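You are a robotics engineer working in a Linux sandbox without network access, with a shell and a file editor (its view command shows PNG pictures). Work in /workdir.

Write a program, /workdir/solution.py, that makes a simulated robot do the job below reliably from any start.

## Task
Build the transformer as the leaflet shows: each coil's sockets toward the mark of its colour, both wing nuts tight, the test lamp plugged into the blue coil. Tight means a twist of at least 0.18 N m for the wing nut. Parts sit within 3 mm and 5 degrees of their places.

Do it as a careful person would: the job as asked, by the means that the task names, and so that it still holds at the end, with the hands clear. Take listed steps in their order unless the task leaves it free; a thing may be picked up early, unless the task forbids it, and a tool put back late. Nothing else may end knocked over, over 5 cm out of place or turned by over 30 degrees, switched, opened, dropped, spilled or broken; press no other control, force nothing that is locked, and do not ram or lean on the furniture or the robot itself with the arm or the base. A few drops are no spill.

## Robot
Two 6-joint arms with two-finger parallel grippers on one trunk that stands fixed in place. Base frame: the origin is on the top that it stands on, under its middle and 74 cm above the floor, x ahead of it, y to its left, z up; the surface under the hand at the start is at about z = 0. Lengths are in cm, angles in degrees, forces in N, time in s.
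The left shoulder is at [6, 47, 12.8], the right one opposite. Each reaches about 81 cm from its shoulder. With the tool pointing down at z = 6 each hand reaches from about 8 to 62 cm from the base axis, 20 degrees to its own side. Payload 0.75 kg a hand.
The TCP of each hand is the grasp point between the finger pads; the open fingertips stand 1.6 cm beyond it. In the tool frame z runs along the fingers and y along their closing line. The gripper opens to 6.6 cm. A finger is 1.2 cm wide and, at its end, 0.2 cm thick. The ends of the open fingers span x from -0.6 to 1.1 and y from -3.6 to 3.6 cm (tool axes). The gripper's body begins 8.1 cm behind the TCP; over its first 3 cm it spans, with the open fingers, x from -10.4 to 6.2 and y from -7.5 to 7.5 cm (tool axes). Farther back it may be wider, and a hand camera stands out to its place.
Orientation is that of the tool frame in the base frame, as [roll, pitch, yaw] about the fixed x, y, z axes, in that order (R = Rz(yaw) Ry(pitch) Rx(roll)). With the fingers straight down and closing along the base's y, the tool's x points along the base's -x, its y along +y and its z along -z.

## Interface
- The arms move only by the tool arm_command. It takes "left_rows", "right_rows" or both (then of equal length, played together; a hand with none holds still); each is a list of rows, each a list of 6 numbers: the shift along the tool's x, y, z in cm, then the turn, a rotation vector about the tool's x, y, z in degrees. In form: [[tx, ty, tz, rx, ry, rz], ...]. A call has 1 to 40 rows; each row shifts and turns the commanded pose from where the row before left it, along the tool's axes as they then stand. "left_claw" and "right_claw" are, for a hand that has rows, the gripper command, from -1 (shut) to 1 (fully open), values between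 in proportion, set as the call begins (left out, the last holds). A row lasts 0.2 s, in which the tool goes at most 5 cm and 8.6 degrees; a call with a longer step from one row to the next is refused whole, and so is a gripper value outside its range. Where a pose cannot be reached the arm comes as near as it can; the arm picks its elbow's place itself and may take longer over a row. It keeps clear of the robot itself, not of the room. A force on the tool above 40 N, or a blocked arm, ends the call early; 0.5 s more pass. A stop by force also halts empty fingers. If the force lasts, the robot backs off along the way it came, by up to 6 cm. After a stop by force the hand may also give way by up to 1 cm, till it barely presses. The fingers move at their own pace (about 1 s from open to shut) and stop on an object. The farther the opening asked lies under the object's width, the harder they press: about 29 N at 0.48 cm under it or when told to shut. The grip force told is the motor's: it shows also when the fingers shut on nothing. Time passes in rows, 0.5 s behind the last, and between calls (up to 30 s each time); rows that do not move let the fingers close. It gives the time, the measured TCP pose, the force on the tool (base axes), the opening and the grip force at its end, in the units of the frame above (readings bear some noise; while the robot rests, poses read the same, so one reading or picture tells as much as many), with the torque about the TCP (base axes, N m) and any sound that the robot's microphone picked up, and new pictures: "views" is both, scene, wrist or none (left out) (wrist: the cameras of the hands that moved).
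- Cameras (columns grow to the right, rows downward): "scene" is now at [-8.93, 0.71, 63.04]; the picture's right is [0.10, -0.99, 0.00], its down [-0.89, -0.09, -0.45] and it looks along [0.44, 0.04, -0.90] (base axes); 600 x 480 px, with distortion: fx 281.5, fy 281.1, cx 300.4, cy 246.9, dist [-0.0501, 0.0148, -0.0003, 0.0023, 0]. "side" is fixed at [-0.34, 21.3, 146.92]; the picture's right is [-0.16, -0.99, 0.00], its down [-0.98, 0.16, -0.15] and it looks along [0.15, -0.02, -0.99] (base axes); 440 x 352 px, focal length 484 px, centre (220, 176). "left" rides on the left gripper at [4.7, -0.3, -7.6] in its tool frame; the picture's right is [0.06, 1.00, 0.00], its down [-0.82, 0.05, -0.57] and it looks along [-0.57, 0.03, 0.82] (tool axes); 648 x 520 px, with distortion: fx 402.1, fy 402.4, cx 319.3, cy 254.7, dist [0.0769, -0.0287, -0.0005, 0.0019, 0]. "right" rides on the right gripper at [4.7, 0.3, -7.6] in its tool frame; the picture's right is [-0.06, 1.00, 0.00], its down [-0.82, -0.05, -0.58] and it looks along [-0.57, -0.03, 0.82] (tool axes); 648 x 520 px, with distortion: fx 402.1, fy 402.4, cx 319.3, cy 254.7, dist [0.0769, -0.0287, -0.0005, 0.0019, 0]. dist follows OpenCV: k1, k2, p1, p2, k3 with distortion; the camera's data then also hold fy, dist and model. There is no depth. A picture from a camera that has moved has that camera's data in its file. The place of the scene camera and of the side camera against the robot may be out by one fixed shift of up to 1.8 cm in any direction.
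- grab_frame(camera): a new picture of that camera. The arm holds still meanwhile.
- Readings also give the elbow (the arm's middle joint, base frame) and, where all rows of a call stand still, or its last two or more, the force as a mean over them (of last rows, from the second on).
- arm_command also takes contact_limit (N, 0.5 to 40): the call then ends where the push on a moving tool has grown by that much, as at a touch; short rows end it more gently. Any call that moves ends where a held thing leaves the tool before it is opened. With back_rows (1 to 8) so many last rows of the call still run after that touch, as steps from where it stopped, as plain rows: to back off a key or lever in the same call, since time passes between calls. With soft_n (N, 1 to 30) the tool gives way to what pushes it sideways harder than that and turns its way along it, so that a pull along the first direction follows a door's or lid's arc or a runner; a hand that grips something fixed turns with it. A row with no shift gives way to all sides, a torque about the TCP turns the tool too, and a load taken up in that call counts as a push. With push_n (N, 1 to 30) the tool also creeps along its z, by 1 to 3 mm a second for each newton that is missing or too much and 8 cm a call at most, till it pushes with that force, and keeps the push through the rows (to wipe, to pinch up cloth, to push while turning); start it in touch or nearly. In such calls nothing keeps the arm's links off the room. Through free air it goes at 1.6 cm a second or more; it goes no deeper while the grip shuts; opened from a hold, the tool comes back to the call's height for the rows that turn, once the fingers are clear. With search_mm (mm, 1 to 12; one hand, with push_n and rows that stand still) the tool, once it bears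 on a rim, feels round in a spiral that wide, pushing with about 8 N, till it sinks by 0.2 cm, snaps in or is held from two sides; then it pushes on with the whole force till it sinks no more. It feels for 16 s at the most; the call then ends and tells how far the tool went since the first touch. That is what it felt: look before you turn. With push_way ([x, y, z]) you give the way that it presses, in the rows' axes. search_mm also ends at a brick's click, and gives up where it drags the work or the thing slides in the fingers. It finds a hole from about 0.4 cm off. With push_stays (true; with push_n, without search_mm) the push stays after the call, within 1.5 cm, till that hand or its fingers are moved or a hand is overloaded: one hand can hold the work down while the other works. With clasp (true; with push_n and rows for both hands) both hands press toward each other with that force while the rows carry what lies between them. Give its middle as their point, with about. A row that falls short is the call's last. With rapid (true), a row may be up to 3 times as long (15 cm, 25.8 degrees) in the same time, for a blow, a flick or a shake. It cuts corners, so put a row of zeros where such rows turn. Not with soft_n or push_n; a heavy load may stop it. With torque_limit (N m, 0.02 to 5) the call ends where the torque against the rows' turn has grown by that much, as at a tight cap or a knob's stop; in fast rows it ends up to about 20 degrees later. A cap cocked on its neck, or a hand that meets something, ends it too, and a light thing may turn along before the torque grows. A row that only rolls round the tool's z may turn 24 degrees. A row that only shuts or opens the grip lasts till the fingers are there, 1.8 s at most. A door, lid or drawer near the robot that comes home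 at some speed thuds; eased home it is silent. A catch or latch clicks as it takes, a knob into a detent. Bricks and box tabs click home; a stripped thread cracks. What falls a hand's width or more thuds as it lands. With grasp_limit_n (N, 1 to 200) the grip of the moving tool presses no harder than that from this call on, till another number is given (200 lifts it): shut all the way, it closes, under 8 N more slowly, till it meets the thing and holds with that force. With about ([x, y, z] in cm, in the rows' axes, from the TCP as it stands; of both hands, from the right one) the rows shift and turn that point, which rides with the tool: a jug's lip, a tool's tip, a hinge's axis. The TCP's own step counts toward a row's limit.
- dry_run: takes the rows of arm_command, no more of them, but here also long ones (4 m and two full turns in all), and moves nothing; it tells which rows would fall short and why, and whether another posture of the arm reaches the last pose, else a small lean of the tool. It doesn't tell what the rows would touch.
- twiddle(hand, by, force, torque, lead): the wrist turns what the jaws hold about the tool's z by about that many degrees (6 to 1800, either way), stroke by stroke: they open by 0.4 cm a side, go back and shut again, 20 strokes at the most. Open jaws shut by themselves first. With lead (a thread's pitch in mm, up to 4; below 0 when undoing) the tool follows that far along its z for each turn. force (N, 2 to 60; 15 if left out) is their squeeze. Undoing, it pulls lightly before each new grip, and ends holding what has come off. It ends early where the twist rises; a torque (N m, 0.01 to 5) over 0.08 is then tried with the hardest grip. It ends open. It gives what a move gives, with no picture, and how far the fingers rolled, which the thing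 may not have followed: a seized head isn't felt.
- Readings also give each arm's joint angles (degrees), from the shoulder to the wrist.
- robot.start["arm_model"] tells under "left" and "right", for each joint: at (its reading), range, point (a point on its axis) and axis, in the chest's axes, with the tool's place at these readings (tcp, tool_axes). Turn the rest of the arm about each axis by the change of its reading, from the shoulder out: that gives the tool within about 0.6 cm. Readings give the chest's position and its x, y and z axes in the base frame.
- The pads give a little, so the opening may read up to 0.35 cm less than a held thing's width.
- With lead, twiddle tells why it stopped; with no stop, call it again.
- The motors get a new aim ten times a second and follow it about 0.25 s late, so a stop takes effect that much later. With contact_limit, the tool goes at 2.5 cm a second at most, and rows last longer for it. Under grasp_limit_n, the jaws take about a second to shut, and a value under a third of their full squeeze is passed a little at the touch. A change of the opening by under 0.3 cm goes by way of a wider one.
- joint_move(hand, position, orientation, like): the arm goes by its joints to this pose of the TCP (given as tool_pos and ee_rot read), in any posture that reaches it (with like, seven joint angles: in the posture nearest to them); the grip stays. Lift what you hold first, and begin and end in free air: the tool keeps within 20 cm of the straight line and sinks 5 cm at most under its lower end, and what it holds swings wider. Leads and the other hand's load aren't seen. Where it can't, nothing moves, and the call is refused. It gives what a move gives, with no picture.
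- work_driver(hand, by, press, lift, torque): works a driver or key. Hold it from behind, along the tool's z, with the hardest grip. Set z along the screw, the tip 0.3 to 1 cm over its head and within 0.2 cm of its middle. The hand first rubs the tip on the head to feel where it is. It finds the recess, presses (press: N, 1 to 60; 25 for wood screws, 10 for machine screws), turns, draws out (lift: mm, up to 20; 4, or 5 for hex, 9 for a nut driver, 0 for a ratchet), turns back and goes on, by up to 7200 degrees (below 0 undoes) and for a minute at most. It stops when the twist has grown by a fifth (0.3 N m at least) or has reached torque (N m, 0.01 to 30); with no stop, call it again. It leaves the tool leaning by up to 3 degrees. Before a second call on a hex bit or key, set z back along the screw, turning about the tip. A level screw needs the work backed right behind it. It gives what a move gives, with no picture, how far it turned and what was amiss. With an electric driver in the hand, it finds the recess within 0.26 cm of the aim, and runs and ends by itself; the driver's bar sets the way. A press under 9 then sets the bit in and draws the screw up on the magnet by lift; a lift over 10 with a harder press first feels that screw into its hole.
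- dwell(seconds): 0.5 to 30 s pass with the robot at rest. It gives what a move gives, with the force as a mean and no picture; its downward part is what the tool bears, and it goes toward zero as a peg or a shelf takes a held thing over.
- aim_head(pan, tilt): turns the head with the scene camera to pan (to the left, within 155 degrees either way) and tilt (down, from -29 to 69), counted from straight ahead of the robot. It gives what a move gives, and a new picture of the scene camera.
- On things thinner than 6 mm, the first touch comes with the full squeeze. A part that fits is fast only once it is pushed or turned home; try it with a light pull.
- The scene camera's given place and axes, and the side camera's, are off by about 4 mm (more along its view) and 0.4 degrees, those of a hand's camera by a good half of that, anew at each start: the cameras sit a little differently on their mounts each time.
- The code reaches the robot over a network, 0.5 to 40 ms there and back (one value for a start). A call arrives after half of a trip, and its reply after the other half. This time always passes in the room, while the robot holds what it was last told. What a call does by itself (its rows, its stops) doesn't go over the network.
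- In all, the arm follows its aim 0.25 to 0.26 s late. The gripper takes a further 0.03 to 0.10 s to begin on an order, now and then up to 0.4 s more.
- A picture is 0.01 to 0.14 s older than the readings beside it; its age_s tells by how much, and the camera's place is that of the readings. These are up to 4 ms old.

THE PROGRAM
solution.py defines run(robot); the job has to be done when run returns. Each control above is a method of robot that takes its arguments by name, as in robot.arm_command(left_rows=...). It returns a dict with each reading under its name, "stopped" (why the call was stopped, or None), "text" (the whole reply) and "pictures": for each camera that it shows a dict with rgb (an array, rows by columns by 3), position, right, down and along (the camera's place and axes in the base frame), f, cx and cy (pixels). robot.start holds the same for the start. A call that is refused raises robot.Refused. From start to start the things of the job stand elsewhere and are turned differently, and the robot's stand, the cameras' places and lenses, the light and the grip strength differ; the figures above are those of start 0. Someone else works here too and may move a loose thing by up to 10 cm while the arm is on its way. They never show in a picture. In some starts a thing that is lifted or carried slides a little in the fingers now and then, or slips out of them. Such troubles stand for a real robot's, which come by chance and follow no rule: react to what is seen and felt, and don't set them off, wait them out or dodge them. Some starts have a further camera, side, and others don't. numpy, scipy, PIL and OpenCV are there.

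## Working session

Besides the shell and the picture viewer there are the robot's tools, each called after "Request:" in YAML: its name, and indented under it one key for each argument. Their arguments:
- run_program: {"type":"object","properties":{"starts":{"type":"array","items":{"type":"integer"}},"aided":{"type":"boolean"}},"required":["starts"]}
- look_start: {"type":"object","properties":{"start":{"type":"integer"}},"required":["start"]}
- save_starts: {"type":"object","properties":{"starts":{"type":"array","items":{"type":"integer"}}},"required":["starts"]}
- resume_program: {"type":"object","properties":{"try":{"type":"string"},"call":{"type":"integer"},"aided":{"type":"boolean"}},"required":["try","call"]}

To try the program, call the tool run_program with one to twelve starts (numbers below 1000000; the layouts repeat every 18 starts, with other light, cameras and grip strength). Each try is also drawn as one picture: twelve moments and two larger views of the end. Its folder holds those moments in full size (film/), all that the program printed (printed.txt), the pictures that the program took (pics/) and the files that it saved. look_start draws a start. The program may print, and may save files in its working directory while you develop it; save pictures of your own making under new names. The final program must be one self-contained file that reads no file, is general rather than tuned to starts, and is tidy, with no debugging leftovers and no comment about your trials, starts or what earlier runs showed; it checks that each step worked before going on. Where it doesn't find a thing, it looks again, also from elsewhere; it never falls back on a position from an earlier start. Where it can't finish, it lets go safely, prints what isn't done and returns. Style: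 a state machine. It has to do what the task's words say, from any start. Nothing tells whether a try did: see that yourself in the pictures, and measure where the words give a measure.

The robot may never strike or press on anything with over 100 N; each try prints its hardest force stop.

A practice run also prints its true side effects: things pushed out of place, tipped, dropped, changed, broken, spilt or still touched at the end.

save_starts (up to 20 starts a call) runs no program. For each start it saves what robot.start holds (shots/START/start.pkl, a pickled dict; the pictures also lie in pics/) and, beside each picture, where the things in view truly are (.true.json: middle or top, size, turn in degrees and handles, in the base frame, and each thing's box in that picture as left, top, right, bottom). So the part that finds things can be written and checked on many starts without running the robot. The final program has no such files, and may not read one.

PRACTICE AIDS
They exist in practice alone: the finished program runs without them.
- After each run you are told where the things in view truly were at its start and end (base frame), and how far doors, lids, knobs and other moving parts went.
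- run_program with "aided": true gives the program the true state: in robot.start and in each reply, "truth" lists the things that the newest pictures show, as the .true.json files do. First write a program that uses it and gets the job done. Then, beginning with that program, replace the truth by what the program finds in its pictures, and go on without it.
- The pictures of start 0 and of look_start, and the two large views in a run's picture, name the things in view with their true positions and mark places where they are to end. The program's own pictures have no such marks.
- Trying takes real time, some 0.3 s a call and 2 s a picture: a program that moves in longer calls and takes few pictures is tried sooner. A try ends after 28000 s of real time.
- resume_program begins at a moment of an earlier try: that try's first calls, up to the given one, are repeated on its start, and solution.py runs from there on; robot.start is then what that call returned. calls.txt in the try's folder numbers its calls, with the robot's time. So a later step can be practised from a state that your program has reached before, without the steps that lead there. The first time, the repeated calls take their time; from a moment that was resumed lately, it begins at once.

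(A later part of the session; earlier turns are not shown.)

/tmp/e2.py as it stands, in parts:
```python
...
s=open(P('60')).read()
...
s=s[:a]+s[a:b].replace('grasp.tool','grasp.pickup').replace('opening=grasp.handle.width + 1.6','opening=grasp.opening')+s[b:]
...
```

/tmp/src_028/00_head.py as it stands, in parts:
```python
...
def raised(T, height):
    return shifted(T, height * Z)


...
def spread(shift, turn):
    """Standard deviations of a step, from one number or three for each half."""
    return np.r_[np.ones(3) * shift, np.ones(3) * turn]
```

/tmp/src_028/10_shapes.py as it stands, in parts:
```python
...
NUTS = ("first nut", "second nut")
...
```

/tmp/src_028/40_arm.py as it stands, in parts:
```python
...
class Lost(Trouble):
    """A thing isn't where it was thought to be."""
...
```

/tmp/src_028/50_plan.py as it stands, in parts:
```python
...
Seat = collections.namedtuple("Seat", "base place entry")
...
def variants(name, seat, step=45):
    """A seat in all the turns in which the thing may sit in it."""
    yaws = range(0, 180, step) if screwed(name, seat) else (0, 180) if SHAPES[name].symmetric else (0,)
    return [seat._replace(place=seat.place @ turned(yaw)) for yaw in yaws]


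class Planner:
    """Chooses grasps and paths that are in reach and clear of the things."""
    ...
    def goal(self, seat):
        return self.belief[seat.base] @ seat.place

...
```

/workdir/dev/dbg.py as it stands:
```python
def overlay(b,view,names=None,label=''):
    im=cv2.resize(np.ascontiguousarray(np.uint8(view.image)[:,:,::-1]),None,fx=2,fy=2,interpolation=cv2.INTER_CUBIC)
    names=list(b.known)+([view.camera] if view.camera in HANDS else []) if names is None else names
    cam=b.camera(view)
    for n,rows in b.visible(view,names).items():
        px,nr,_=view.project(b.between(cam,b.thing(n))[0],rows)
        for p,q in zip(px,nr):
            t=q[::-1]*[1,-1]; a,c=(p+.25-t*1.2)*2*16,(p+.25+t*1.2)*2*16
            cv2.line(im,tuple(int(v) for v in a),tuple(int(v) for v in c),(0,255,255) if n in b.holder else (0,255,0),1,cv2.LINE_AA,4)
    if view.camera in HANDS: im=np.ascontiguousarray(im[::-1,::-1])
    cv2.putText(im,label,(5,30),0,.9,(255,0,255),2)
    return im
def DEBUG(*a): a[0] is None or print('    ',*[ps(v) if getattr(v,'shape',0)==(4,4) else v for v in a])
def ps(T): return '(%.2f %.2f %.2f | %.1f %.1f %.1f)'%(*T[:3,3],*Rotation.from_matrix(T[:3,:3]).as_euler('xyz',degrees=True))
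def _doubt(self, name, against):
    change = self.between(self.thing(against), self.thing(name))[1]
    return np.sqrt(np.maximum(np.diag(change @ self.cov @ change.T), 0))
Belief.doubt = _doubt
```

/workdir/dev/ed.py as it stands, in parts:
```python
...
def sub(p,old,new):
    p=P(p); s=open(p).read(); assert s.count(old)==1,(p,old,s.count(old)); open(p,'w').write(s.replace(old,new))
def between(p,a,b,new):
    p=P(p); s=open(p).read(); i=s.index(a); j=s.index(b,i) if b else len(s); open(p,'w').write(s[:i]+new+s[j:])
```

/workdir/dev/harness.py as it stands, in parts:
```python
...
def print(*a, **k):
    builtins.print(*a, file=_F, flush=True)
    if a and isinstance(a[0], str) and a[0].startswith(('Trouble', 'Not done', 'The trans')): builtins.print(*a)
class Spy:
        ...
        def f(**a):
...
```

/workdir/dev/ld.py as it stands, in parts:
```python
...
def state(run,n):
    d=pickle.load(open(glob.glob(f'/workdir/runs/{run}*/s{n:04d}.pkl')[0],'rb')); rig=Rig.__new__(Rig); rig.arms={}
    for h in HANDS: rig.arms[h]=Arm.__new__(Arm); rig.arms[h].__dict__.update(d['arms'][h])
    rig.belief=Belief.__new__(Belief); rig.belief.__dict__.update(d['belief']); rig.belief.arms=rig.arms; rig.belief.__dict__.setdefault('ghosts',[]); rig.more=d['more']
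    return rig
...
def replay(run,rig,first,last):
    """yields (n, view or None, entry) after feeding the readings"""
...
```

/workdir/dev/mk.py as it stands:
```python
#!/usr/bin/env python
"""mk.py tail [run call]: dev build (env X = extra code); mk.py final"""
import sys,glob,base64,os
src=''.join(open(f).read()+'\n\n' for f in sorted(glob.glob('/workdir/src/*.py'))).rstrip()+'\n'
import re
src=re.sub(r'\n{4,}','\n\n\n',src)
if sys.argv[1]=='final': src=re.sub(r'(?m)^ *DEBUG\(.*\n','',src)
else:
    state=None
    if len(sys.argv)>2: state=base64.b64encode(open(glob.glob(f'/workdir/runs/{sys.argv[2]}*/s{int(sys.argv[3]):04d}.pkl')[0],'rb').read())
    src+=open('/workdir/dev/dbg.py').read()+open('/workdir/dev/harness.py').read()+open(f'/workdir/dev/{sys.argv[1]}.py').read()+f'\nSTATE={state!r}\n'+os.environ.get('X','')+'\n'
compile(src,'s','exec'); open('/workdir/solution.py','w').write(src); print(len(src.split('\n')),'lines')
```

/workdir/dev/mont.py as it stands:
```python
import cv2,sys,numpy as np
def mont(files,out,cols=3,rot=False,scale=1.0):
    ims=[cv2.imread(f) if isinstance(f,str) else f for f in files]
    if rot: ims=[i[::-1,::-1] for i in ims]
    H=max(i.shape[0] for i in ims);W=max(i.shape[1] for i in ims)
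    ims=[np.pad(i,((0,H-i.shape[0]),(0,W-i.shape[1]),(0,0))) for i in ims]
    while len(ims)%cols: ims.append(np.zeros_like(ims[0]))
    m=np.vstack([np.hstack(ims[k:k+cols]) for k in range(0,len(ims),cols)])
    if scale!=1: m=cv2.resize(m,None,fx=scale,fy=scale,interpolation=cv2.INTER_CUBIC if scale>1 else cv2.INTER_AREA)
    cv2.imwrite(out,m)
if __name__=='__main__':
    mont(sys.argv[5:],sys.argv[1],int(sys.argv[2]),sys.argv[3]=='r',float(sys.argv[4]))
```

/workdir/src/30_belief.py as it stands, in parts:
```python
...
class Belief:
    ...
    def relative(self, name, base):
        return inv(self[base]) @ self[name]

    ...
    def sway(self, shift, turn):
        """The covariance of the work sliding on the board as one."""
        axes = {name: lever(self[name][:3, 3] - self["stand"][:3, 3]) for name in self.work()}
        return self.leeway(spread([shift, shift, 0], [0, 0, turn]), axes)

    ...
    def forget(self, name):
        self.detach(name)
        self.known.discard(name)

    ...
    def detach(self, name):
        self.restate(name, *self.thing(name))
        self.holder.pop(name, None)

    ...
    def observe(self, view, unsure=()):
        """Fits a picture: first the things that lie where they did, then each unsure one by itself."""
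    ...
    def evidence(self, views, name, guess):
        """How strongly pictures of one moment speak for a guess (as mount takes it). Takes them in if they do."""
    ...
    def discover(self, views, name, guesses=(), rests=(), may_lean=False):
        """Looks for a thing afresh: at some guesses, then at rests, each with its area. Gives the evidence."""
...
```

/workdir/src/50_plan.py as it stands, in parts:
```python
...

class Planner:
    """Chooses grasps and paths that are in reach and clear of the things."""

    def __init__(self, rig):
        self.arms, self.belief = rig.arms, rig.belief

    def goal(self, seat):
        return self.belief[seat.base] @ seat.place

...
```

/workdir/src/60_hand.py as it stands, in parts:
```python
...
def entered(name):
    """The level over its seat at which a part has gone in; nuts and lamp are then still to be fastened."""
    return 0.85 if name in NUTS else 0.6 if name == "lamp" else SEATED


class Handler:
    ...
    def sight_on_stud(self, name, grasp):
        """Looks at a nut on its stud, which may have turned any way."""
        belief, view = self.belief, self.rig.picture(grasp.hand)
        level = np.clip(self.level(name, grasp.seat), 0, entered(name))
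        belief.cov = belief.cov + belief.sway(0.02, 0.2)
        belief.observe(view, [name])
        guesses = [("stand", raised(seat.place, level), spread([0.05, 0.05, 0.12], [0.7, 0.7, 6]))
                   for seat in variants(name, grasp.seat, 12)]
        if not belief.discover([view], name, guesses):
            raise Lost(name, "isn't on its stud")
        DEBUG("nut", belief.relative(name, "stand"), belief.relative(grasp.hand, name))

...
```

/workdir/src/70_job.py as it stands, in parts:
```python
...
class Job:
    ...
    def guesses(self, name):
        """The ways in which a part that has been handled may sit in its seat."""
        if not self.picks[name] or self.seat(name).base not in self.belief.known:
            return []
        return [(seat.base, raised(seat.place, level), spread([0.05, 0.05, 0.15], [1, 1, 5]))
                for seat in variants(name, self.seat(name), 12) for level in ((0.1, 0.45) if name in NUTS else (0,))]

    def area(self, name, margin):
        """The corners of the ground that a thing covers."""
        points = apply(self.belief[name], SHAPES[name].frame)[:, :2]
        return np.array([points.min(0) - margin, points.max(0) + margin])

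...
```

```bash
cd /workdir; cat dev/ld.py; grep -n "#28[3-7] " runs/033_start23/dev.txt | cut -c1-220; python dev/mont.py /tmp/m.jpg 2 n 0.6 runs/033_start23/o0287r.jpg runs/033_start23/o0308r.jpg
```

```text
import sys,time,pickle,glob; sys.path.insert(0,'/workdir/dev')
from mont import mont
exec(''.join(open(f).read() for f in sorted(glob.glob('/workdir/src/*.py'))+['/workdir/dev/dbg.py']))
np.set_printoptions(suppress=True,linewidth=220,precision=2)
def log(run): return pickle.load(open(glob.glob(f'/workdir/runs/{run}*/log.pkl')[0],'rb'))
def start(n): return pickle.load(open(f'/workdir/shots/{n}/start.pkl','rb'))

def state(run,n):
    d=pickle.load(open(glob.glob(f'/workdir/runs/{run}*/s{n:04d}.pkl')[0],'rb')); rig=Rig.__new__(Rig); rig.arms={}
    for h in HANDS: rig.arms[h]=Arm.__new__(Arm); rig.arms[h].__dict__.update(d['arms'][h])
    rig.belief=Belief.__new__(Belief); rig.belief.__dict__.update(d['belief']); rig.belief.arms=rig.arms; rig.belief.__dict__.setdefault('ghosts',[]); rig.more=d['more']
    return rig
def views(run,n):
    out=[]
    for d in pickle.load(open(glob.glob(f'/workdir/runs/{run}*/v{n:04d}.pkl')[0],'rb')):
        v=View.__new__(View); v.__dict__.update(d); v.image=np.float32(v.image); out.append(v)
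    return out
import json
def pictures(run):
    """call number -> picture dict"""
    d=glob.glob(f'/workdir/runs/{run}*')[0]; files=sorted(glob.glob(d+'/pics/*.png'),key=lambda f:int(f.split('/')[-1].split('_')[0]))
    calls=[e for e in log(run) if e[1] in ('grab_frame','aim_head')]; files=files[len(files)-len(calls):]
    assert len(files)==len(calls),(len(files),len(calls))
    return {e[0]:f for e,f in zip(calls,files) if e[1]=='grab_frame'}
def load_picture(f):
    j=json.load(open(f[:-4]+'.json')); j['rgb']=cv2.imread(f)[:,:,::-1]; return j
def replay(run,rig,first,last):
    """yields (n, view or None, entry) after feeding the readings"""
    P=pictures(run)
    for e in log(run):
        if first<e[0]<=last:
            for hand,arm in rig.arms.items() if e[1]!='grab_frame' else ():
                before=arm.reading; arm.read(e[3]); rig.belief.moved(hand,gap(arm.reading,before))
            v=None
            if e[0] in P:
                c=e[2]['camera']; v=View(c,load_picture(P[e[0]]))
                if c in HANDS: v.cover_fingers(rig.belief.value[c,'mount'],rig.arms[c].width)
            yield e[0],v,e
519:  #283 look right stand 0.80/98 red coil 0.86/77 blue coil 0.81/101 clamp bar 0.56/22 | first nut (0.07 0.01 2.18 | -179.7 -6.0 178.9)
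525:  #284 410s arm_com r p[26.54, -10.5, 14.51] F[1.0, 0.0, 1.5] M[0.05, -0.12, 0.04] w3.31 g25 
526:  #285 411s arm_com r p[26.46, -10.45, 14.47] F[1.6, 2.3, 2.8] M[-0.05, 0.08, -0.05] w4.82 g0 
527:  #286 413s arm_com r p[26.36, -10.62, 14.36] F[-1.1, -1.6, -0.7] M[-0.02, 0.02, -0.01] w4.82 g0 
528:  #287 look right stand 0.73/92 red coil 0.84/24 blue coil 0.79/73 clamp bar 0.80/72 core 0.88/4 first nut 0.56/76
```

View /tmp/m.jpg

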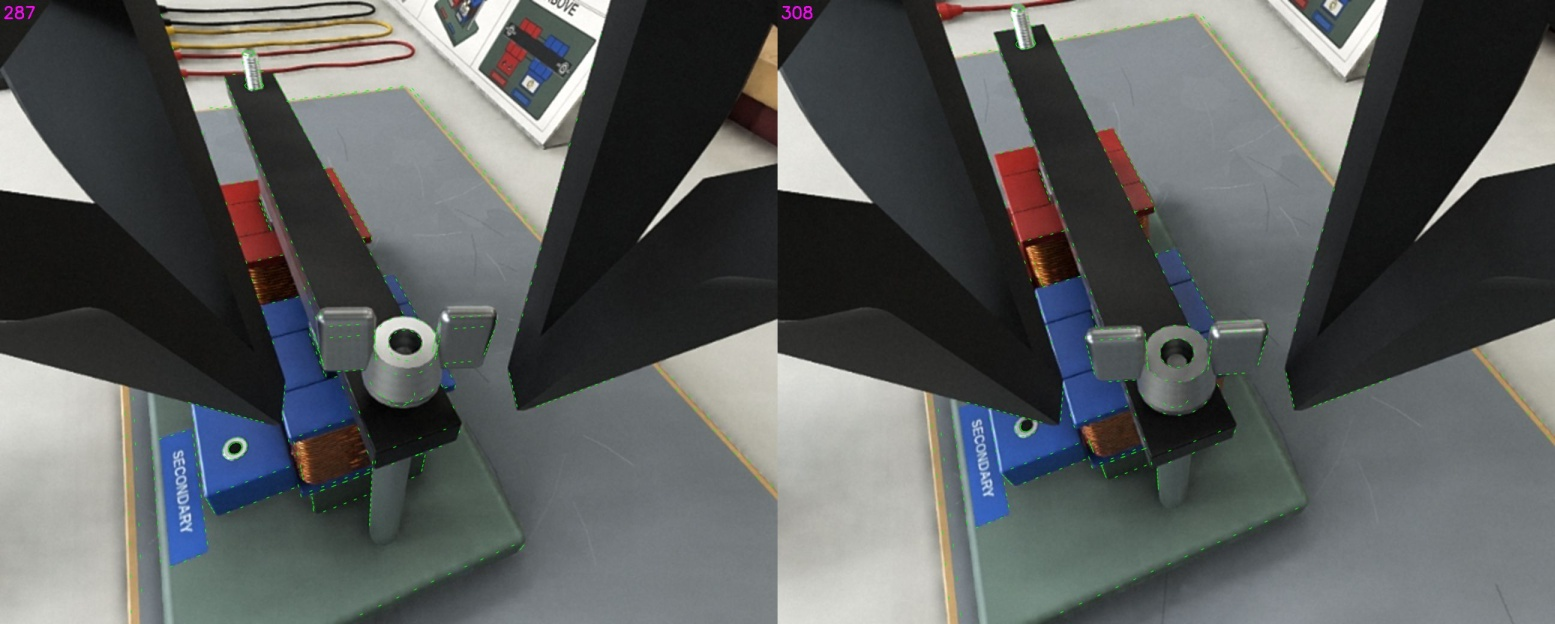

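```bash
cd /workdir; cat > /tmp/r.py <<'E'
import sys; sys.path.insert(0,'/workdir/dev')
from ld import *
import copy
run='033_start23'
def go(mode):
    rig=state(run,283); b=rig.belief; name='first nut'; g=rig.more['grasp']; seat=Seat(*g[5])
    for n,v,e in replay(run,rig,283,287):
        if n==284: b.detach(name)
        if v: break
    pl=Planner(rig)
    level=np.clip(b[name][2,3]-pl.goal(seat)[2,3],0,0.85); print(mode,'level',level, ps(b.relative(name,'stand')))
    b.cov=b.cov+b.sway(0.02,0.2)
    if mode=='old': f=b.observe(v,[name]); print(f[name],ps(b.relative(name,'stand')))
    else: b.forget(name); b.observe(v)
    for zs in (0.12,0.2):
      for cnt in (0,):
        guesses=[("stand", raised(s.place, level), spread([0.05, 0.05, zs], [0.7, 0.7, 6])) for s in variants(name,seat,12)]
        val,cov=dict(b.value),b.cov.copy(); out=[]
        for gs in guesses:
            out.append(b.evidence([v],name,gs)); 
            if out[-1]>0: print('  ',round(out[-1],2),ps(b.relative(name,'stand')))
            b.value,b.cov=dict(val),cov.copy()
        print(zs,np.array(out))
go('old'); go('new')
E
OPENBLAS_NUM_THREADS=1 python /tmp/r.py
```

```text
old level 0.1944940506476236 (0.21 -7.64 9.59 | 4.1 12.1 -105.6)
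(np.float64(0.5644542893214414), np.float64(76.4)) (0.18 -7.56 9.87 | 3.5 12.2 -106.1)
0.12 [0. 0. 0. 0. 0. 0. 0. 0. 0. 0. 0. 0. 0. 0. 0.]
0.2 [0. 0. 0. 0. 0. 0. 0. 0. 0. 0. 0. 0. 0. 0. 0.]
new level 0.1944940506476236 (0.21 -7.64 9.59 | 4.1 12.1 -105.6)
0.12 [0. 0. 0. 0. 0. 0. 0. 0. 0. 0. 0. 0. 0. 0. 0.]
0.2 [0. 0. 0. 0. 0. 0. 0. 0. 0. 0. 0. 0. 0. 0. 0.]
```

```bash
cd /workdir; cat > /tmp/e.py <<'E'
from ed import *
sub('50','''class Planner:''','''def seatings(name, seat):
    """Guesses at the ways in which a part may sit in its seat. A nut may be anywhere along its thread."""
    return [(seat.base, raised(turn.place, level), spread([0.05, 0.05, 0.13], [0.8, 0.8, 6]))
            for turn in variants(name, seat, 12) for level in ((0.05, 0.3, 0.55) if name in NUTS else (0,))]


class Planner:''')
between('60','        level = np.clip(self.level(name, grasp.seat), 0, entered(name))','            raise Lost(name, "isn\'t on its stud")','''        belief.cov = belief.cov + belief.sway(0.02, 0.2)
        belief.observe(view, [name])
        if not belief.discover([view], name, seatings(name, grasp.seat)):
''')
between('70','        if not self.picks[name] or self.seat(name).base','    def area(','''        return seatings(name, self.seat(name)) if self.picks[name] and self.seat(name).base in self.belief.known else []

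''')
E
PYTHONPATH=dev python /tmp/e.py; grep -n "def sight_on_stud" -A10 src/60_hand.py; grep -n "def guesses" -A5 src/70_job.py
cat > /tmp/r.py <<'E'
import sys; sys.path.insert(0,'/workdir/dev')
from ld import *
run='033_start23'
for forget in (0,1):
    rig=state(run,283); b=rig.belief; name='first nut'; g=rig.more['grasp']; seat=Seat(*g[5])
    for n,v,e in replay(run,rig,283,287):
        if n==284: b.detach(name)
        if v: break
    b.cov=b.cov+b.sway(0.02,0.2)
    if forget: b.forget(name)
    b.observe(v,[name]); t=time.time()
    print(b.discover([v],name,seatings(name,seat)),ps(b.relative(name,'stand')),time.time()-t)
E
OPENBLAS_NUM_THREADS=1 python /tmp/r.py
```

```text
168:    def sight_on_stud(self, name, grasp):
169-        """Looks at a nut on its stud, which may have turned any way."""
170-        belief, view = self.belief, self.rig.picture(grasp.hand)
171-        belief.cov = belief.cov + belief.sway(0.02, 0.2)
172-        belief.observe(view, [name])
173-        if not belief.discover([view], name, seatings(name, grasp.seat)):
174-            raise Lost(name, "isn't on its stud")
175-        DEBUG("nut", belief.relative(name, "stand"), belief.relative(grasp.hand, name))
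176-
177-    def stroke(self, hand):
178-        """Gives a held nut up to half a turn. Tells whether it met resistance."""
87:    def guesses(self, name):
88-        """The ways in which a part that has been handled may sit in its seat."""
89-        return seatings(name, self.seat(name)) if self.picks[name] and self.seat(name).base in self.belief.known else []
90-
91-    def area(self, name, margin):
92-        """The corners of the ground that a thing covers."""
0.5929380421421047 (0.04 -7.75 9.90 | 0.2 -0.4 70.9) 0.6908364295959473
0.6201245601236026 (0.04 -7.75 9.91 | 0.3 -0.1 70.9) 0.6992177963256836
```

```bash
cd /workdir; python dev/mk.py final; awk 'length>120{print FNR": "length}' solution.py; python dev/mk.py job; rm -rf /tmp/src_034; cp -r src /tmp/src_034
```

```text
1947 lines
2082 lines
```

Request:
run_program:
  starts: [28,29,30,31,32,33,34,35,72,90,91,109]
  aided: true

```text
start 28: the program ran to its end; ended at 784 s after 498 calls; force stops 0; side effects: none; picture: runs/034_start28/film.png
truly, at the start (base frame, cm): iron core middle [35.6, 19.5, 4.6], turned -90.0 degrees; red coil middle [24.5, 22.8, 3.1], turned -82.0 degrees; blue coil middle [24.8, 14.1, 3.1], turned -96.0 degrees; iron yoke middle [38.4, -27.5, 2.0], turned -4.0 degrees; clamp bar middle [29.8, -22.5, 2.2], turned -90.0 degrees; wing nut middle [20.9, -16.0, 2.0], turned -160.0 degrees; wing nut middle [23.3, -21.2, 2.0], turned -160.0 degrees; test lamp middle [22.1, -27.5, 3.8], turned -90.0 degrees; core stand middle [25.3, -2.0, 7.2], turned -90.0 degrees; grey work board middle [30.6, -2.0, 1.3], turned -90.0 degrees; red banana plug middle [22.0, 36.0, 0.6], turned 94.0 degrees; red patch lead middle [37.0, 38.0, 0.2]; red banana plug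 middle [22.0, 40.0, 0.6], turned 117.0 degrees; knurled nut middle [21.9, -44.5, 1.7], turned 180.0 degrees; yellow banana plug middle [22.0, 42.4, 0.6], turned -95.0 degrees; transformer leaflet middle [60.6, 36.5, 13.3], turned -90.0 degrees
truly, at the end (base frame, cm): iron core middle [26.6, -2.1, 6.4], turned 90.0 degrees; red coil middle [25.3, 1.6, 6.9], turned -90.0 degrees; blue coil middle [25.3, -5.8, 6.9], turned -90.0 degrees; iron yoke middle [26.6, -2.0, 10.4], turned 89.0 degrees; clamp bar middle [26.5, -2.1, 11.8], turned -90.0 degrees; wing nut middle [26.6, 5.8, 13.2], turned -165.0 degrees; wing nut middle [26.6, -9.8, 13.2], turned 108.0 degrees; test lamp middle [22.4, -5.9, 7.7], turned 90.0 degrees; red banana plug middle [22.0, 36.0, 0.6], turned 94.0 degrees; knurled nut middle [21.9, -44.5, 1.7], turned 180.0 degrees; red patch lead middle [37.0, 38.0, 0.2]; red banana plug middle [22.0, 40.0, 0.6], turned 117.0 degrees; yellow banana plug middle [22.0, 42.4, 0.6], turned -95.0 degrees; yellow patch lead middle [37.0, 44.4, 0.2]; yellow banana plug middle [22.0, 46.4, 0.6], turned 91.0 degrees; repair board middle [40.1, -50.5, 0.5], turned 0.0 degrees
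Trouble at the yoke: the yoke isn't where it was.
The transformer is built.

start 29: the program ran to its end; ended at 802 s after 517 calls; force stops 0; side effects: none; picture: runs/034_start29/film.png
truly, at the start (base frame, cm): iron core middle [35.6, 19.5, 4.6], turned -90.0 degrees; red coil middle [24.5, 22.8, 3.1], turned -82.0 degrees; blue coil middle [24.8, 14.1, 3.1], turned -96.0 degrees; iron yoke middle [38.4, -27.5, 2.0], turned -4.0 degrees; clamp bar middle [29.8, -22.5, 2.2], turned -90.0 degrees; wing nut middle [20.9, -16.0, 2.0], turned -160.0 degrees; wing nut middle [23.3, -21.2, 2.0], turned -160.0 degrees; test lamp middle [22.1, -27.5, 3.8], turned -90.0 degrees; core stand middle [25.3, -2.0, 7.2], turned -90.0 degrees; grey work board middle [30.6, -2.0, 1.3], turned -90.0 degrees; red patch lead middle [37.0, 38.0, 0.2]; red banana plug middle [22.0, 36.0, 0.6], turned 94.0 degrees; red banana plug middle [22.0, 40.0, 0.6], turned 117.0 degrees; transformer leaflet middle [60.6, 36.5, 13.3], turned -90.0 degrees; knurled nut middle [21.9, -44.5, 1.7], turned 180.0 degrees; yellow banana plug middle [22.0, 42.4, 0.6], turned -95.0 degrees
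truly, at the end (base frame, cm): iron core middle [26.6, -2.1, 6.4], turned 90.0 degrees; red coil middle [25.3, 1.6, 6.9], turned -90.0 degrees; blue coil middle [25.3, -5.9, 6.9], turned -90.0 degrees; iron yoke middle [26.6, -2.1, 10.4], turned -90.0 degrees; clamp bar middle [26.6, -2.2, 11.8], turned 90.0 degrees; wing nut middle [26.6, 5.7, 13.2], turned -165.0 degrees; wing nut middle [26.6, -9.9, 13.2], turned 104.0 degrees; test lamp middle [22.4, -5.8, 7.7], turned -91.0 degrees; red banana plug middle [22.0, 36.0, 0.6], turned 94.0 degrees; knurled nut middle [21.9, -44.5, 1.7], turned 180.0 degrees; red patch lead middle [37.0, 38.0, 0.2]; red banana plug middle [22.0, 40.0, 0.6], turned 117.0 degrees; yellow banana plug middle [22.0, 42.4, 0.6], turned -95.0 degrees; yellow patch lead middle [37.0, 44.4, 0.2]; yellow banana plug middle [22.0, 46.4, 0.6], turned 91.0 degrees; repair board middle [40.1, -50.5, 0.5], turned 0.0 degrees
The transformer is built.

start 30: the program ran to its end; ended at 785 s after 503 calls; force stops 0; side effects: none; picture: runs/034_start30/film.png
truly, at the start (base frame, cm): iron core middle [35.6, 19.5, 4.6], turned -90.0 degrees; red coil middle [24.5, 22.8, 3.1], turned -82.0 degrees; blue coil middle [24.8, 14.1, 3.1], turned -96.0 degrees; iron yoke middle [38.4, -27.5, 2.0], turned -4.0 degrees; clamp bar middle [29.8, -22.5, 2.2], turned -90.0 degrees; wing nut middle [20.9, -16.0, 2.0], turned -160.0 degrees; wing nut middle [23.3, -21.2, 2.0], turned -160.0 degrees; test lamp middle [22.1, -27.5, 3.8], turned -90.0 degrees; core stand middle [25.3, -2.0, 7.2], turned -90.0 degrees; grey work board middle [30.6, -2.0, 1.3], turned -90.0 degrees; red banana plug middle [22.0, 36.0, 0.6], turned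 94.0 degrees; red patch lead middle [37.0, 38.0, 0.2]; knurled nut middle [21.9, -44.5, 1.7], turned 180.0 degrees; red banana plug middle [22.0, 40.0, 0.6], turned 117.0 degrees; transformer leaflet middle [60.6, 36.5, 13.3], turned -90.0 degrees; yellow banana plug middle [22.0, 42.4, 0.6], turned -95.0 degrees
truly, at the end (base frame, cm): iron core middle [26.6, -2.1, 6.4], turned 90.0 degrees; red coil middle [25.3, 1.6, 6.9], turned -91.0 degrees; blue coil middle [25.3, -5.8, 6.9], turned -90.0 degrees; iron yoke middle [26.7, -2.1, 10.4], turned 90.0 degrees; clamp bar middle [26.6, -2.2, 11.8], turned -91.0 degrees; wing nut middle [26.7, 5.7, 13.2], turned -167.0 degrees; wing nut middle [26.6, -9.9, 13.2], turned 106.0 degrees; test lamp middle [22.5, -5.8, 7.7], turned 90.0 degrees; red banana plug middle [22.0, 36.0, 0.6], turned 94.0 degrees; red patch lead middle [37.0, 38.0, 0.2]; red banana plug middle [22.0, 40.0, 0.6], turned 117.0 degrees; knurled nut middle [21.9, -44.5, 1.7], turned 180.0 degrees; yellow banana plug middle [22.0, 42.4, 0.6], turned -95.0 degrees; yellow patch lead middle [37.0, 44.4, 0.2]; yellow banana plug middle [22.0, 46.4, 0.6], turned 91.0 degrees; repair board middle [40.1, -50.5, 0.5], turned 0.0 degrees
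Trouble at the red coil: the left arm was stopped: stopped in row 5 (left hand): the held thing left the tool; the commanded pose is now the measured one.
The transformer is built.

start 31: the program ran to its end; ended at 753 s after 477 calls; force stops 0; side effects: none; picture: runs/034_start31/film.png
truly, at the start (base frame, cm): iron core middle [35.6, 19.5, 4.6], turned -90.0 degrees; red coil middle [24.5, 22.8, 3.1], turned -82.0 degrees; blue coil middle [24.8, 14.1, 3.1], turned -96.0 degrees; iron yoke middle [38.4, -27.5, 2.0], turned -4.0 degrees; clamp bar middle [29.8, -22.5, 2.2], turned -90.0 degrees; wing nut middle [20.9, -16.0, 2.0], turned -160.0 degrees; wing nut middle [23.3, -21.2, 2.0], turned -160.0 degrees; test lamp middle [22.1, -27.5, 3.8], turned -90.0 degrees; core stand middle [25.3, -2.0, 7.2], turned -90.0 degrees; grey work board middle [30.6, -2.0, 1.3], turned -90.0 degrees; red banana plug middle [22.0, 36.0, 0.6], turned 94.0 degrees; red patch lead middle [37.0, 38.0, 0.2]; knurled nut middle [21.9, -44.5, 1.7], turned 180.0 degrees; red banana plug middle [22.0, 40.0, 0.6], turned 117.0 degrees; transformer leaflet middle [60.6, 36.5, 13.3], turned -90.0 degrees; yellow banana plug middle [22.0, 42.4, 0.6], turned -95.0 degrees
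truly, at the end (base frame, cm): iron core middle [26.6, -2.1, 6.4], turned 90.0 degrees; red coil middle [25.2, 1.5, 6.9], turned -89.0 degrees; blue coil middle [25.3, -5.8, 6.9], turned -91.0 degrees; iron yoke middle [26.7, -2.1, 10.4], turned 90.0 degrees; clamp bar middle [26.6, -2.1, 11.8], turned -90.0 degrees; wing nut middle [26.6, 5.7, 13.2], turned -165.0 degrees; wing nut middle [26.6, -9.9, 13.2], turned 103.0 degrees; test lamp middle [22.5, -5.8, 7.7], turned -90.0 degrees; red banana plug middle [22.0, 36.0, 0.6], turned 94.0 degrees; red patch lead middle [37.0, 38.0, 0.2]; red banana plug middle [22.0, 40.0, 0.6], turned 117.0 degrees; knurled nut middle [21.9, -44.5, 1.7], turned 180.0 degrees; yellow banana plug middle [22.0, 42.4, 0.6], turned -95.0 degrees; yellow patch lead middle [37.0, 44.4, 0.2]; yellow banana plug middle [22.0, 46.4, 0.6], turned 91.0 degrees; black banana plug middle [22.0, 48.8, 0.6], turned 112.0 degrees
The transformer is built.

start 32: the program ran to its end; ended at 753 s after 490 calls; force stops 0; side effects: none; picture: runs/034_start32/film.png
truly, at the start (base frame, cm): iron core middle [35.6, 19.5, 4.6], turned -90.0 degrees; red coil middle [24.5, 22.8, 3.1], turned -82.0 degrees; blue coil middle [24.8, 14.1, 3.1], turned -96.0 degrees; iron yoke middle [38.4, -27.5, 2.0], turned -4.0 degrees; clamp bar middle [29.8, -22.5, 2.2], turned -90.0 degrees; wing nut middle [20.9, -16.0, 2.0], turned -160.0 degrees; wing nut middle [23.3, -21.2, 2.0], turned -160.0 degrees; test lamp middle [22.1, -27.5, 3.8], turned -90.0 degrees; core stand middle [25.3, -2.0, 7.2], turned -90.0 degrees; grey work board middle [30.6, -2.0, 1.3], turned -90.0 degrees; red banana plug middle [22.0, 36.0, 0.6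], turned 94.0 degrees; red patch lead middle [37.0, 38.0, 0.2]; knurled nut middle [21.9, -44.5, 1.7], turned 180.0 degrees; red banana plug middle [22.0, 40.0, 0.6], turned 117.0 degrees; transformer leaflet middle [60.6, 36.5, 13.3], turned -90.0 degrees; air duct middle [52.3, -45.0, 1.7], turned 0.0 degrees
truly, at the end (base frame, cm): iron core middle [26.6, -2.0, 6.4], turned -90.0 degrees; red coil middle [25.3, 1.6, 6.9], turned -90.0 degrees; blue coil middle [25.4, -5.7, 6.9], turned -90.0 degrees; iron yoke middle [26.7, -2.0, 10.4], turned -90.0 degrees; clamp bar middle [26.6, -1.9, 11.8], turned -90.0 degrees; wing nut middle [26.6, 5.8, 13.2], turned -163.0 degrees; wing nut middle [26.6, -9.8, 13.2], turned 104.0 degrees; test lamp middle [22.5, -5.7, 7.7], turned -90.0 degrees; red banana plug middle [22.0, 36.0, 0.6], turned 94.0 degrees; red patch lead middle [37.0, 38.0, 0.2]; red banana plug middle [22.0, 40.0, 0.6], turned 117.0 degrees; knurled nut middle [21.9, -44.5, 1.7], turned 180.0 degrees; yellow banana plug middle [22.0, 42.4, 0.6], turned -95.0 degrees; yellow patch lead middle [37.0, 44.4, 0.2]; yellow banana plug middle [22.0, 46.4, 0.6], turned 91.0 degrees; black banana plug middle [22.0, 48.8, 0.6], turned 112.0 degrees
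The transformer is built.

start 33: the program ran to its end; ended at 993 s after 610 calls; force stops 0; side effects: none; picture: runs/034_start33/film.png
truly, at the start (base frame, cm): iron core middle [35.6, 19.5, 4.6], turned -90.0 degrees; red coil middle [24.5, 22.8, 3.1], turned -82.0 degrees; blue coil middle [24.8, 14.1, 3.1], turned -96.0 degrees; iron yoke middle [38.4, -27.5, 2.0], turned -4.0 degrees; clamp bar middle [29.8, -22.5, 2.2], turned -90.0 degrees; wing nut middle [20.9, -16.0, 2.0], turned -160.0 degrees; wing nut middle [23.3, -21.2, 2.0], turned -160.0 degrees; test lamp middle [22.1, -27.5, 3.8], turned -90.0 degrees; core stand middle [25.3, -2.0, 7.2], turned -90.0 degrees; grey work board middle [30.6, -2.0, 1.3], turned -90.0 degrees; knurled nut middle [21.9, -44.5, 1.7], turned 180.0 degrees; air duct middle [52.3, -45.0, 1.7], turned 0.0 degrees; repair board middle [40.1, -50.5, 0.5], turned 0.0 degrees; red banana plug middle [22.0, 36.0, 0.6], turned 94.0 degrees; red patch lead middle [37.0, 38.0, 0.2]; class computer middle [34.1, -54.0, 3.7], turned 0.0 degrees
truly, at the end (base frame, cm): iron core middle [26.7, -2.0, 6.4], turned 90.0 degrees; red coil middle [25.3, 1.6, 6.9], turned -90.0 degrees; blue coil middle [25.3, -5.7, 6.9], turned -91.0 degrees; iron yoke middle [26.7, -2.0, 10.4], turned -90.0 degrees; clamp bar middle [26.6, -2.2, 11.8], turned 90.0 degrees; wing nut middle [26.6, 5.7, 13.2], turned 59.0 degrees; wing nut middle [26.6, -9.9, 13.2], turned 104.0 degrees; test lamp middle [22.5, -5.7, 7.7], turned 90.0 degrees; red banana plug middle [22.0, 36.0, 0.6], turned 94.0 degrees; knurled nut middle [21.9, -44.5, 1.7], turned 180.0 degrees; red patch lead middle [37.0, 38.0, 0.2]; red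 banana plug middle [22.0, 40.0, 0.6], turned 117.0 degrees; yellow banana plug middle [22.0, 42.4, 0.6], turned -95.0 degrees; yellow patch lead middle [37.0, 44.4, 0.2]; yellow banana plug middle [22.0, 46.4, 0.6], turned 91.0 degrees; repair board middle [40.1, -50.5, 0.5], turned 0.0 degrees
Trouble at the core: the core isn't where it was.
Trouble at the first nut: the first nut isn't where it was.
The transformer is built.

start 34: the program ran to its end; ended at 790 s after 493 calls; force stops 0; side effects: none; picture: runs/034_start34/film.png
truly, at the start (base frame, cm): iron core middle [35.6, 19.5, 4.6], turned -90.0 degrees; red coil middle [24.5, 22.8, 3.1], turned -82.0 degrees; blue coil middle [24.8, 14.1, 3.1], turned -96.0 degrees; iron yoke middle [38.4, -27.5, 2.0], turned -4.0 degrees; clamp bar middle [29.8, -22.5, 2.2], turned -90.0 degrees; wing nut middle [20.9, -16.0, 2.0], turned -160.0 degrees; wing nut middle [23.3, -21.2, 2.0], turned -160.0 degrees; test lamp middle [22.1, -27.5, 3.8], turned -90.0 degrees; core stand middle [25.3, -2.0, 7.2], turned -90.0 degrees; grey work board middle [30.6, -2.0, 1.3], turned -90.0 degrees; red patch lead middle [37.0, 38.0, 0.2]; red banana plug middle [22.0, 36.0, 0.6], turned 94.0 degrees; knurled nut middle [21.9, -44.5, 1.7], turned 180.0 degrees; transformer leaflet middle [60.6, 36.5, 13.3], turned -90.0 degrees; red banana plug middle [22.0, 40.0, 0.6], turned 117.0 degrees; yellow banana plug middle [22.0, 42.4, 0.6], turned -95.0 degrees
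truly, at the end (base frame, cm): iron core middle [26.6, -2.1, 6.4], turned 90.0 degrees; red coil middle [25.3, 1.6, 6.9], turned -90.0 degrees; blue coil middle [25.3, -5.8, 6.9], turned -91.0 degrees; iron yoke middle [26.5, -2.1, 10.4], turned -90.0 degrees; clamp bar middle [26.5, -2.1, 11.8], turned -90.0 degrees; wing nut middle [26.6, 5.8, 13.2], turned -167.0 degrees; wing nut middle [26.6, -9.8, 13.2], turned 106.0 degrees; test lamp middle [22.4, -5.8, 7.7], turned 89.0 degrees; red banana plug middle [22.0, 36.0, 0.6], turned 94.0 degrees; knurled nut middle [21.9, -44.5, 1.7], turned 180.0 degrees; red patch lead middle [37.0, 38.0, 0.2]; red banana plug middle [22.0, 40.0, 0.6], turned 117.0 degrees; yellow banana plug middle [22.0, 42.4, 0.6], turned -95.0 degrees; yellow patch lead middle [37.0, 44.4, 0.2]; yellow banana plug middle [22.0, 46.4, 0.6], turned 91.0 degrees; repair board middle [40.1, -50.5, 0.5], turned 0.0 degrees
The transformer is built.

start 35: the program ran to its end; ended at 809 s after 523 calls; force stops 0; side effects: none; picture: runs/034_start35/film.png
truly, at the start (base frame, cm): iron core middle [35.6, 19.5, 4.6], turned -90.0 degrees; red coil middle [24.5, 22.8, 3.1], turned -82.0 degrees; blue coil middle [24.8, 14.1, 3.1], turned -96.0 degrees; iron yoke middle [38.4, -27.5, 2.0], turned -4.0 degrees; clamp bar middle [29.8, -22.5, 2.2], turned -90.0 degrees; wing nut middle [20.9, -16.0, 2.0], turned -160.0 degrees; wing nut middle [23.3, -21.2, 2.0], turned -160.0 degrees; test lamp middle [22.1, -27.5, 3.8], turned -90.0 degrees; core stand middle [25.3, -2.0, 7.2], turned -90.0 degrees; grey work board middle [30.6, -2.0, 1.3], turned -90.0 degrees; red banana plug middle [22.0, 36.0, 0.6], turned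 94.0 degrees; red patch lead middle [37.0, 38.0, 0.2]; red banana plug middle [22.0, 40.0, 0.6], turned 117.0 degrees; knurled nut middle [21.9, -44.5, 1.7], turned 180.0 degrees; yellow banana plug middle [22.0, 42.4, 0.6], turned -95.0 degrees; yellow patch lead middle [37.0, 44.4, 0.2]
truly, at the end (base frame, cm): iron core middle [26.6, -2.0, 6.4], turned -90.0 degrees; red coil middle [25.4, 1.6, 6.9], turned -91.0 degrees; blue coil middle [25.3, -5.7, 6.9], turned -91.0 degrees; iron yoke middle [26.7, -2.0, 10.4], turned -90.0 degrees; clamp bar middle [26.6, -2.1, 11.8], turned 90.0 degrees; wing nut middle [26.6, 5.8, 13.2], turned -165.0 degrees; wing nut middle [26.6, -9.8, 13.2], turned 107.0 degrees; test lamp middle [22.4, -5.7, 7.7], turned -90.0 degrees; red banana plug middle [22.0, 36.0, 0.6], turned 94.0 degrees; knurled nut middle [21.9, -44.5, 1.7], turned 180.0 degrees; red patch lead middle [37.0, 38.0, 0.2]; red banana plug middle [22.0, 40.0, 0.6], turned 117.0 degrees; yellow banana plug middle [22.0, 42.4, 0.6], turned -95.0 degrees; yellow patch lead middle [37.0, 44.4, 0.2]; yellow banana plug middle [22.0, 46.4, 0.6], turned 91.0 degrees; repair board middle [40.1, -50.5, 0.5], turned 0.0 degrees
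The transformer is built.

start 72: the program ran to its end; ended at 763 s after 479 calls; force stops 0; side effects: none; picture: runs/034_start72/film.png
truly, at the start (base frame, cm): iron core middle [30.6, 24.5, 4.6], turned -90.0 degrees; red coil middle [19.5, 27.8, 3.1], turned -82.0 degrees; blue coil middle [19.8, 19.1, 3.1], turned -96.0 degrees; iron yoke middle [33.4, -22.5, 2.0], turned -4.0 degrees; clamp bar middle [24.8, -17.5, 2.2], turned -90.0 degrees; wing nut middle [15.9, -11.0, 2.0], turned -160.0 degrees; wing nut middle [18.3, -16.2, 2.0], turned -160.0 degrees; test lamp middle [17.1, -22.5, 3.8], turned -90.0 degrees; core stand middle [20.3, 3.0, 7.2], turned -90.0 degrees; grey work board middle [25.6, 3.0, 1.3], turned -90.0 degrees; red patch lead middle [32.0, 43.0, 0.2]; red banana plug middle [17.0, 41.0, 0.6], turned 94.0 degrees; transformer leaflet middle [54.9, 41.2, 13.3], turned -89.0 degrees; knurled nut middle [16.9, -39.5, 1.7], turned -180.0 degrees; red banana plug middle [17.0, 45.0, 0.6], turned 117.0 degrees; yellow banana plug middle [17.0, 47.4, 0.6], turned -95.0 degrees
truly, at the end (base frame, cm): iron core middle [21.6, 2.9, 6.4], turned -90.0 degrees; red coil middle [20.3, 6.6, 6.9], turned -90.0 degrees; blue coil middle [20.2, -0.7, 6.9], turned -92.0 degrees; iron yoke middle [21.6, 3.0, 10.4], turned -90.0 degrees; clamp bar middle [21.6, 2.9, 11.8], turned -90.0 degrees; wing nut middle [21.6, 10.8, 13.2], turned -165.0 degrees; wing nut middle [21.6, -4.8, 13.2], turned 151.0 degrees; test lamp middle [17.4, -0.7, 7.7], turned 89.0 degrees; red banana plug middle [17.0, 41.0, 0.6], turned 94.0 degrees; knurled nut middle [16.9, -39.5, 1.7], turned -180.0 degrees; red patch lead middle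 [32.0, 43.0, 0.2]; red banana plug middle [17.0, 45.0, 0.6], turned 117.0 degrees; yellow banana plug middle [17.0, 47.4, 0.6], turned -95.0 degrees; yellow patch lead middle [32.0, 49.4, 0.2]; yellow banana plug middle [17.0, 51.4, 0.6], turned 91.0 degrees; repair board middle [35.1, -45.5, 0.5], turned 0.0 degrees
Trouble at the yoke: the yoke isn't where it was.
The transformer is built.

start 90: the program ran to its end; ended at 822 s after 498 calls; force stops 0; side effects: none; picture: runs/034_start90/film.png
truly, at the start (base frame, cm): iron core middle [30.6, 24.5, 4.6], turned -90.0 degrees; red coil middle [19.5, 27.8, 3.1], turned -82.0 degrees; blue coil middle [19.8, 19.1, 3.1], turned -96.0 degrees; iron yoke middle [33.4, -22.5, 2.0], turned -4.0 degrees; clamp bar middle [24.8, -17.5, 2.2], turned -90.0 degrees; wing nut middle [15.9, -11.0, 2.0], turned -160.0 degrees; wing nut middle [18.3, -16.2, 2.0], turned -160.0 degrees; test lamp middle [17.1, -22.5, 3.8], turned -90.0 degrees; core stand middle [20.4, 3.0, 7.2], turned -90.0 degrees; grey work board middle [25.6, 3.0, 1.3], turned -90.0 degrees; red patch lead middle [32.0, 43.0, 0.2]; red banana plug middle [17.0, 41.0, 0.6], turned 94.0 degrees; transformer leaflet middle [54.9, 41.2, 13.3], turned -89.0 degrees; red banana plug middle [17.0, 45.0, 0.6], turned 117.0 degrees; air duct middle [47.3, -40.0, 1.7], turned 0.0 degrees; yellow patch lead middle [32.0, 49.4, 0.2]
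truly, at the end (base frame, cm): iron core middle [21.6, 3.0, 6.4], turned 90.0 degrees; red coil middle [20.3, 6.6, 6.9], turned -90.0 degrees; blue coil middle [20.3, -0.8, 6.9], turned -88.0 degrees; iron yoke middle [21.6, 3.0, 10.4], turned 90.0 degrees; clamp bar middle [21.6, 3.0, 11.8], turned -91.0 degrees; wing nut middle [21.6, 10.8, 13.2], turned -167.0 degrees; wing nut middle [21.6, -4.8, 13.2], turned 152.0 degrees; test lamp middle [17.4, -0.9, 7.7], turned 91.0 degrees; red banana plug middle [17.0, 41.0, 0.6], turned 94.0 degrees; red patch lead middle [32.0, 43.0, 0.2]; knurled nut middle [16.9, -39.5, 1.7], turned 180.0 degrees; red banana plug middle [17.0, 45.0, 0.6], turned 117.0 degrees; yellow banana plug middle [17.0, 47.4, 0.6], turned -95.0 degrees; yellow patch lead middle [32.0, 49.4, 0.2]; yellow banana plug middle [17.0, 51.4, 0.6], turned 91.0 degrees; repair board middle [35.1, -45.5, 0.5], turned 0.0 degrees
Trouble at the first nut: the first nut isn't where it was.
The transformer is built.

start 91: the program ran to its end; ended at 795 s after 509 calls; force stops 0; side effects: none; picture: runs/034_start91/film.png
truly, at the start (base frame, cm): iron core middle [35.6, 24.5, 4.6], turned -90.0 degrees; red coil middle [24.5, 27.8, 3.1], turned -82.0 degrees; blue coil middle [24.8, 19.1, 3.1], turned -96.0 degrees; iron yoke middle [38.4, -22.5, 2.0], turned -4.0 degrees; clamp bar middle [29.8, -17.5, 2.2], turned -90.0 degrees; wing nut middle [20.9, -11.0, 2.0], turned -160.0 degrees; wing nut middle [23.3, -16.2, 2.0], turned -160.0 degrees; test lamp middle [22.1, -22.5, 3.8], turned -90.0 degrees; core stand middle [25.4, 3.0, 7.2], turned -90.0 degrees; grey work board middle [30.6, 3.0, 1.3], turned -90.0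 degrees; red banana plug middle [22.0, 41.0, 0.6], turned 94.0 degrees; red patch lead middle [37.0, 43.0, 0.2]; knurled nut middle [21.9, -39.5, 1.7], turned 180.0 degrees; red banana plug middle [22.0, 45.0, 0.6], turned 117.0 degrees; transformer leaflet middle [60.1, 39.9, 13.3], turned -90.0 degrees; yellow banana plug middle [22.0, 47.4, 0.6], turned -95.0 degrees
truly, at the end (base frame, cm): iron core middle [26.6, 2.9, 6.4], turned 90.0 degrees; red coil middle [25.3, 6.5, 6.9], turned -89.0 degrees; blue coil middle [25.3, -0.8, 6.9], turned -90.0 degrees; iron yoke middle [26.7, 2.9, 10.4], turned 90.0 degrees; clamp bar middle [26.6, 3.0, 11.8], turned 90.0 degrees; wing nut middle [26.6, 10.7, 13.2], turned -167.0 degrees; wing nut middle [26.6, -4.9, 13.2], turned 107.0 degrees; test lamp middle [22.5, -0.8, 7.7], turned 90.0 degrees; red banana plug middle [22.0, 41.0, 0.6], turned 94.0 degrees; red patch lead middle [37.0, 43.0, 0.2]; knurled nut middle [21.9, -39.5, 1.7], turned 180.0 degrees; red banana plug middle [22.0, 45.0, 0.6], turned 117.0 degrees; yellow banana plug middle [22.0, 47.4, 0.6], turned -95.0 degrees; yellow patch lead middle [37.0, 49.4, 0.2]; yellow banana plug middle [22.0, 51.4, 0.6], turned 91.0 degrees; repair board middle [40.1, -45.5, 0.5], turned 0.0 degrees
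Trouble at the yoke: the yoke isn't where it was.
The transformer is built.

start 109: the program ran to its end; ended at 827 s after 527 calls; force stops 0; side effects: none; picture: runs/034_start109/film.png
truly, at the start (base frame, cm): iron core middle [35.6, 24.5, 4.6], turned -90.0 degrees; red coil middle [24.5, 27.8, 3.1], turned -82.0 degrees; blue coil middle [24.8, 19.1, 3.1], turned -96.0 degrees; iron yoke middle [38.4, -22.5, 2.0], turned -4.0 degrees; clamp bar middle [29.8, -17.5, 2.2], turned -90.0 degrees; wing nut middle [20.9, -11.0, 2.0], turned -160.0 degrees; wing nut middle [23.3, -16.2, 2.0], turned -160.0 degrees; test lamp middle [22.1, -22.5, 3.8], turned -90.0 degrees; core stand middle [25.4, 3.0, 7.2], turned -90.0 degrees; grey work board middle [30.6, 3.0, 1.3], turned -90.0 degrees; red banana plug middle [22.0, 41.0, 0.6], turned 94.0 degrees; red patch lead middle [37.0, 43.0, 0.2]; red banana plug middle [22.0, 45.0, 0.6], turned 117.0 degrees; knurled nut middle [21.9, -39.5, 1.7], turned 180.0 degrees; transformer leaflet middle [60.1, 39.9, 13.3], turned -90.0 degrees; yellow banana plug middle [22.0, 47.4, 0.6], turned -95.0 degrees
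truly, at the end (base frame, cm): iron core middle [26.6, 3.0, 6.4], turned -90.0 degrees; red coil middle [25.3, 6.6, 6.9], turned -90.0 degrees; blue coil middle [25.3, -0.7, 6.9], turned -91.0 degrees; iron yoke middle [26.6, 3.0, 10.4], turned -90.0 degrees; clamp bar middle [26.5, 2.9, 11.8], turned 90.0 degrees; wing nut middle [26.6, 10.8, 13.2], turned -164.0 degrees; wing nut middle [26.6, -4.8, 13.2], turned 109.0 degrees; test lamp middle [22.5, -0.6, 7.7], turned 90.0 degrees; red banana plug middle [22.0, 41.0, 0.6], turned 94.0 degrees; red patch lead middle [37.0, 43.0, 0.2]; red banana plug middle [22.0, 45.0, 0.6], turned 117.0 degrees; knurled nut middle [21.9, -39.5, 1.7], turned 180.0 degrees; yellow banana plug middle [22.0, 47.4, 0.6], turned -95.0 degrees; yellow patch lead middle [37.0, 49.4, 0.2]; yellow banana plug middle [22.0, 51.4, 0.6], turned 91.0 degrees; black banana plug middle [22.0, 53.8, 0.6], turned 112.0 degrees
The transformer is built.
```

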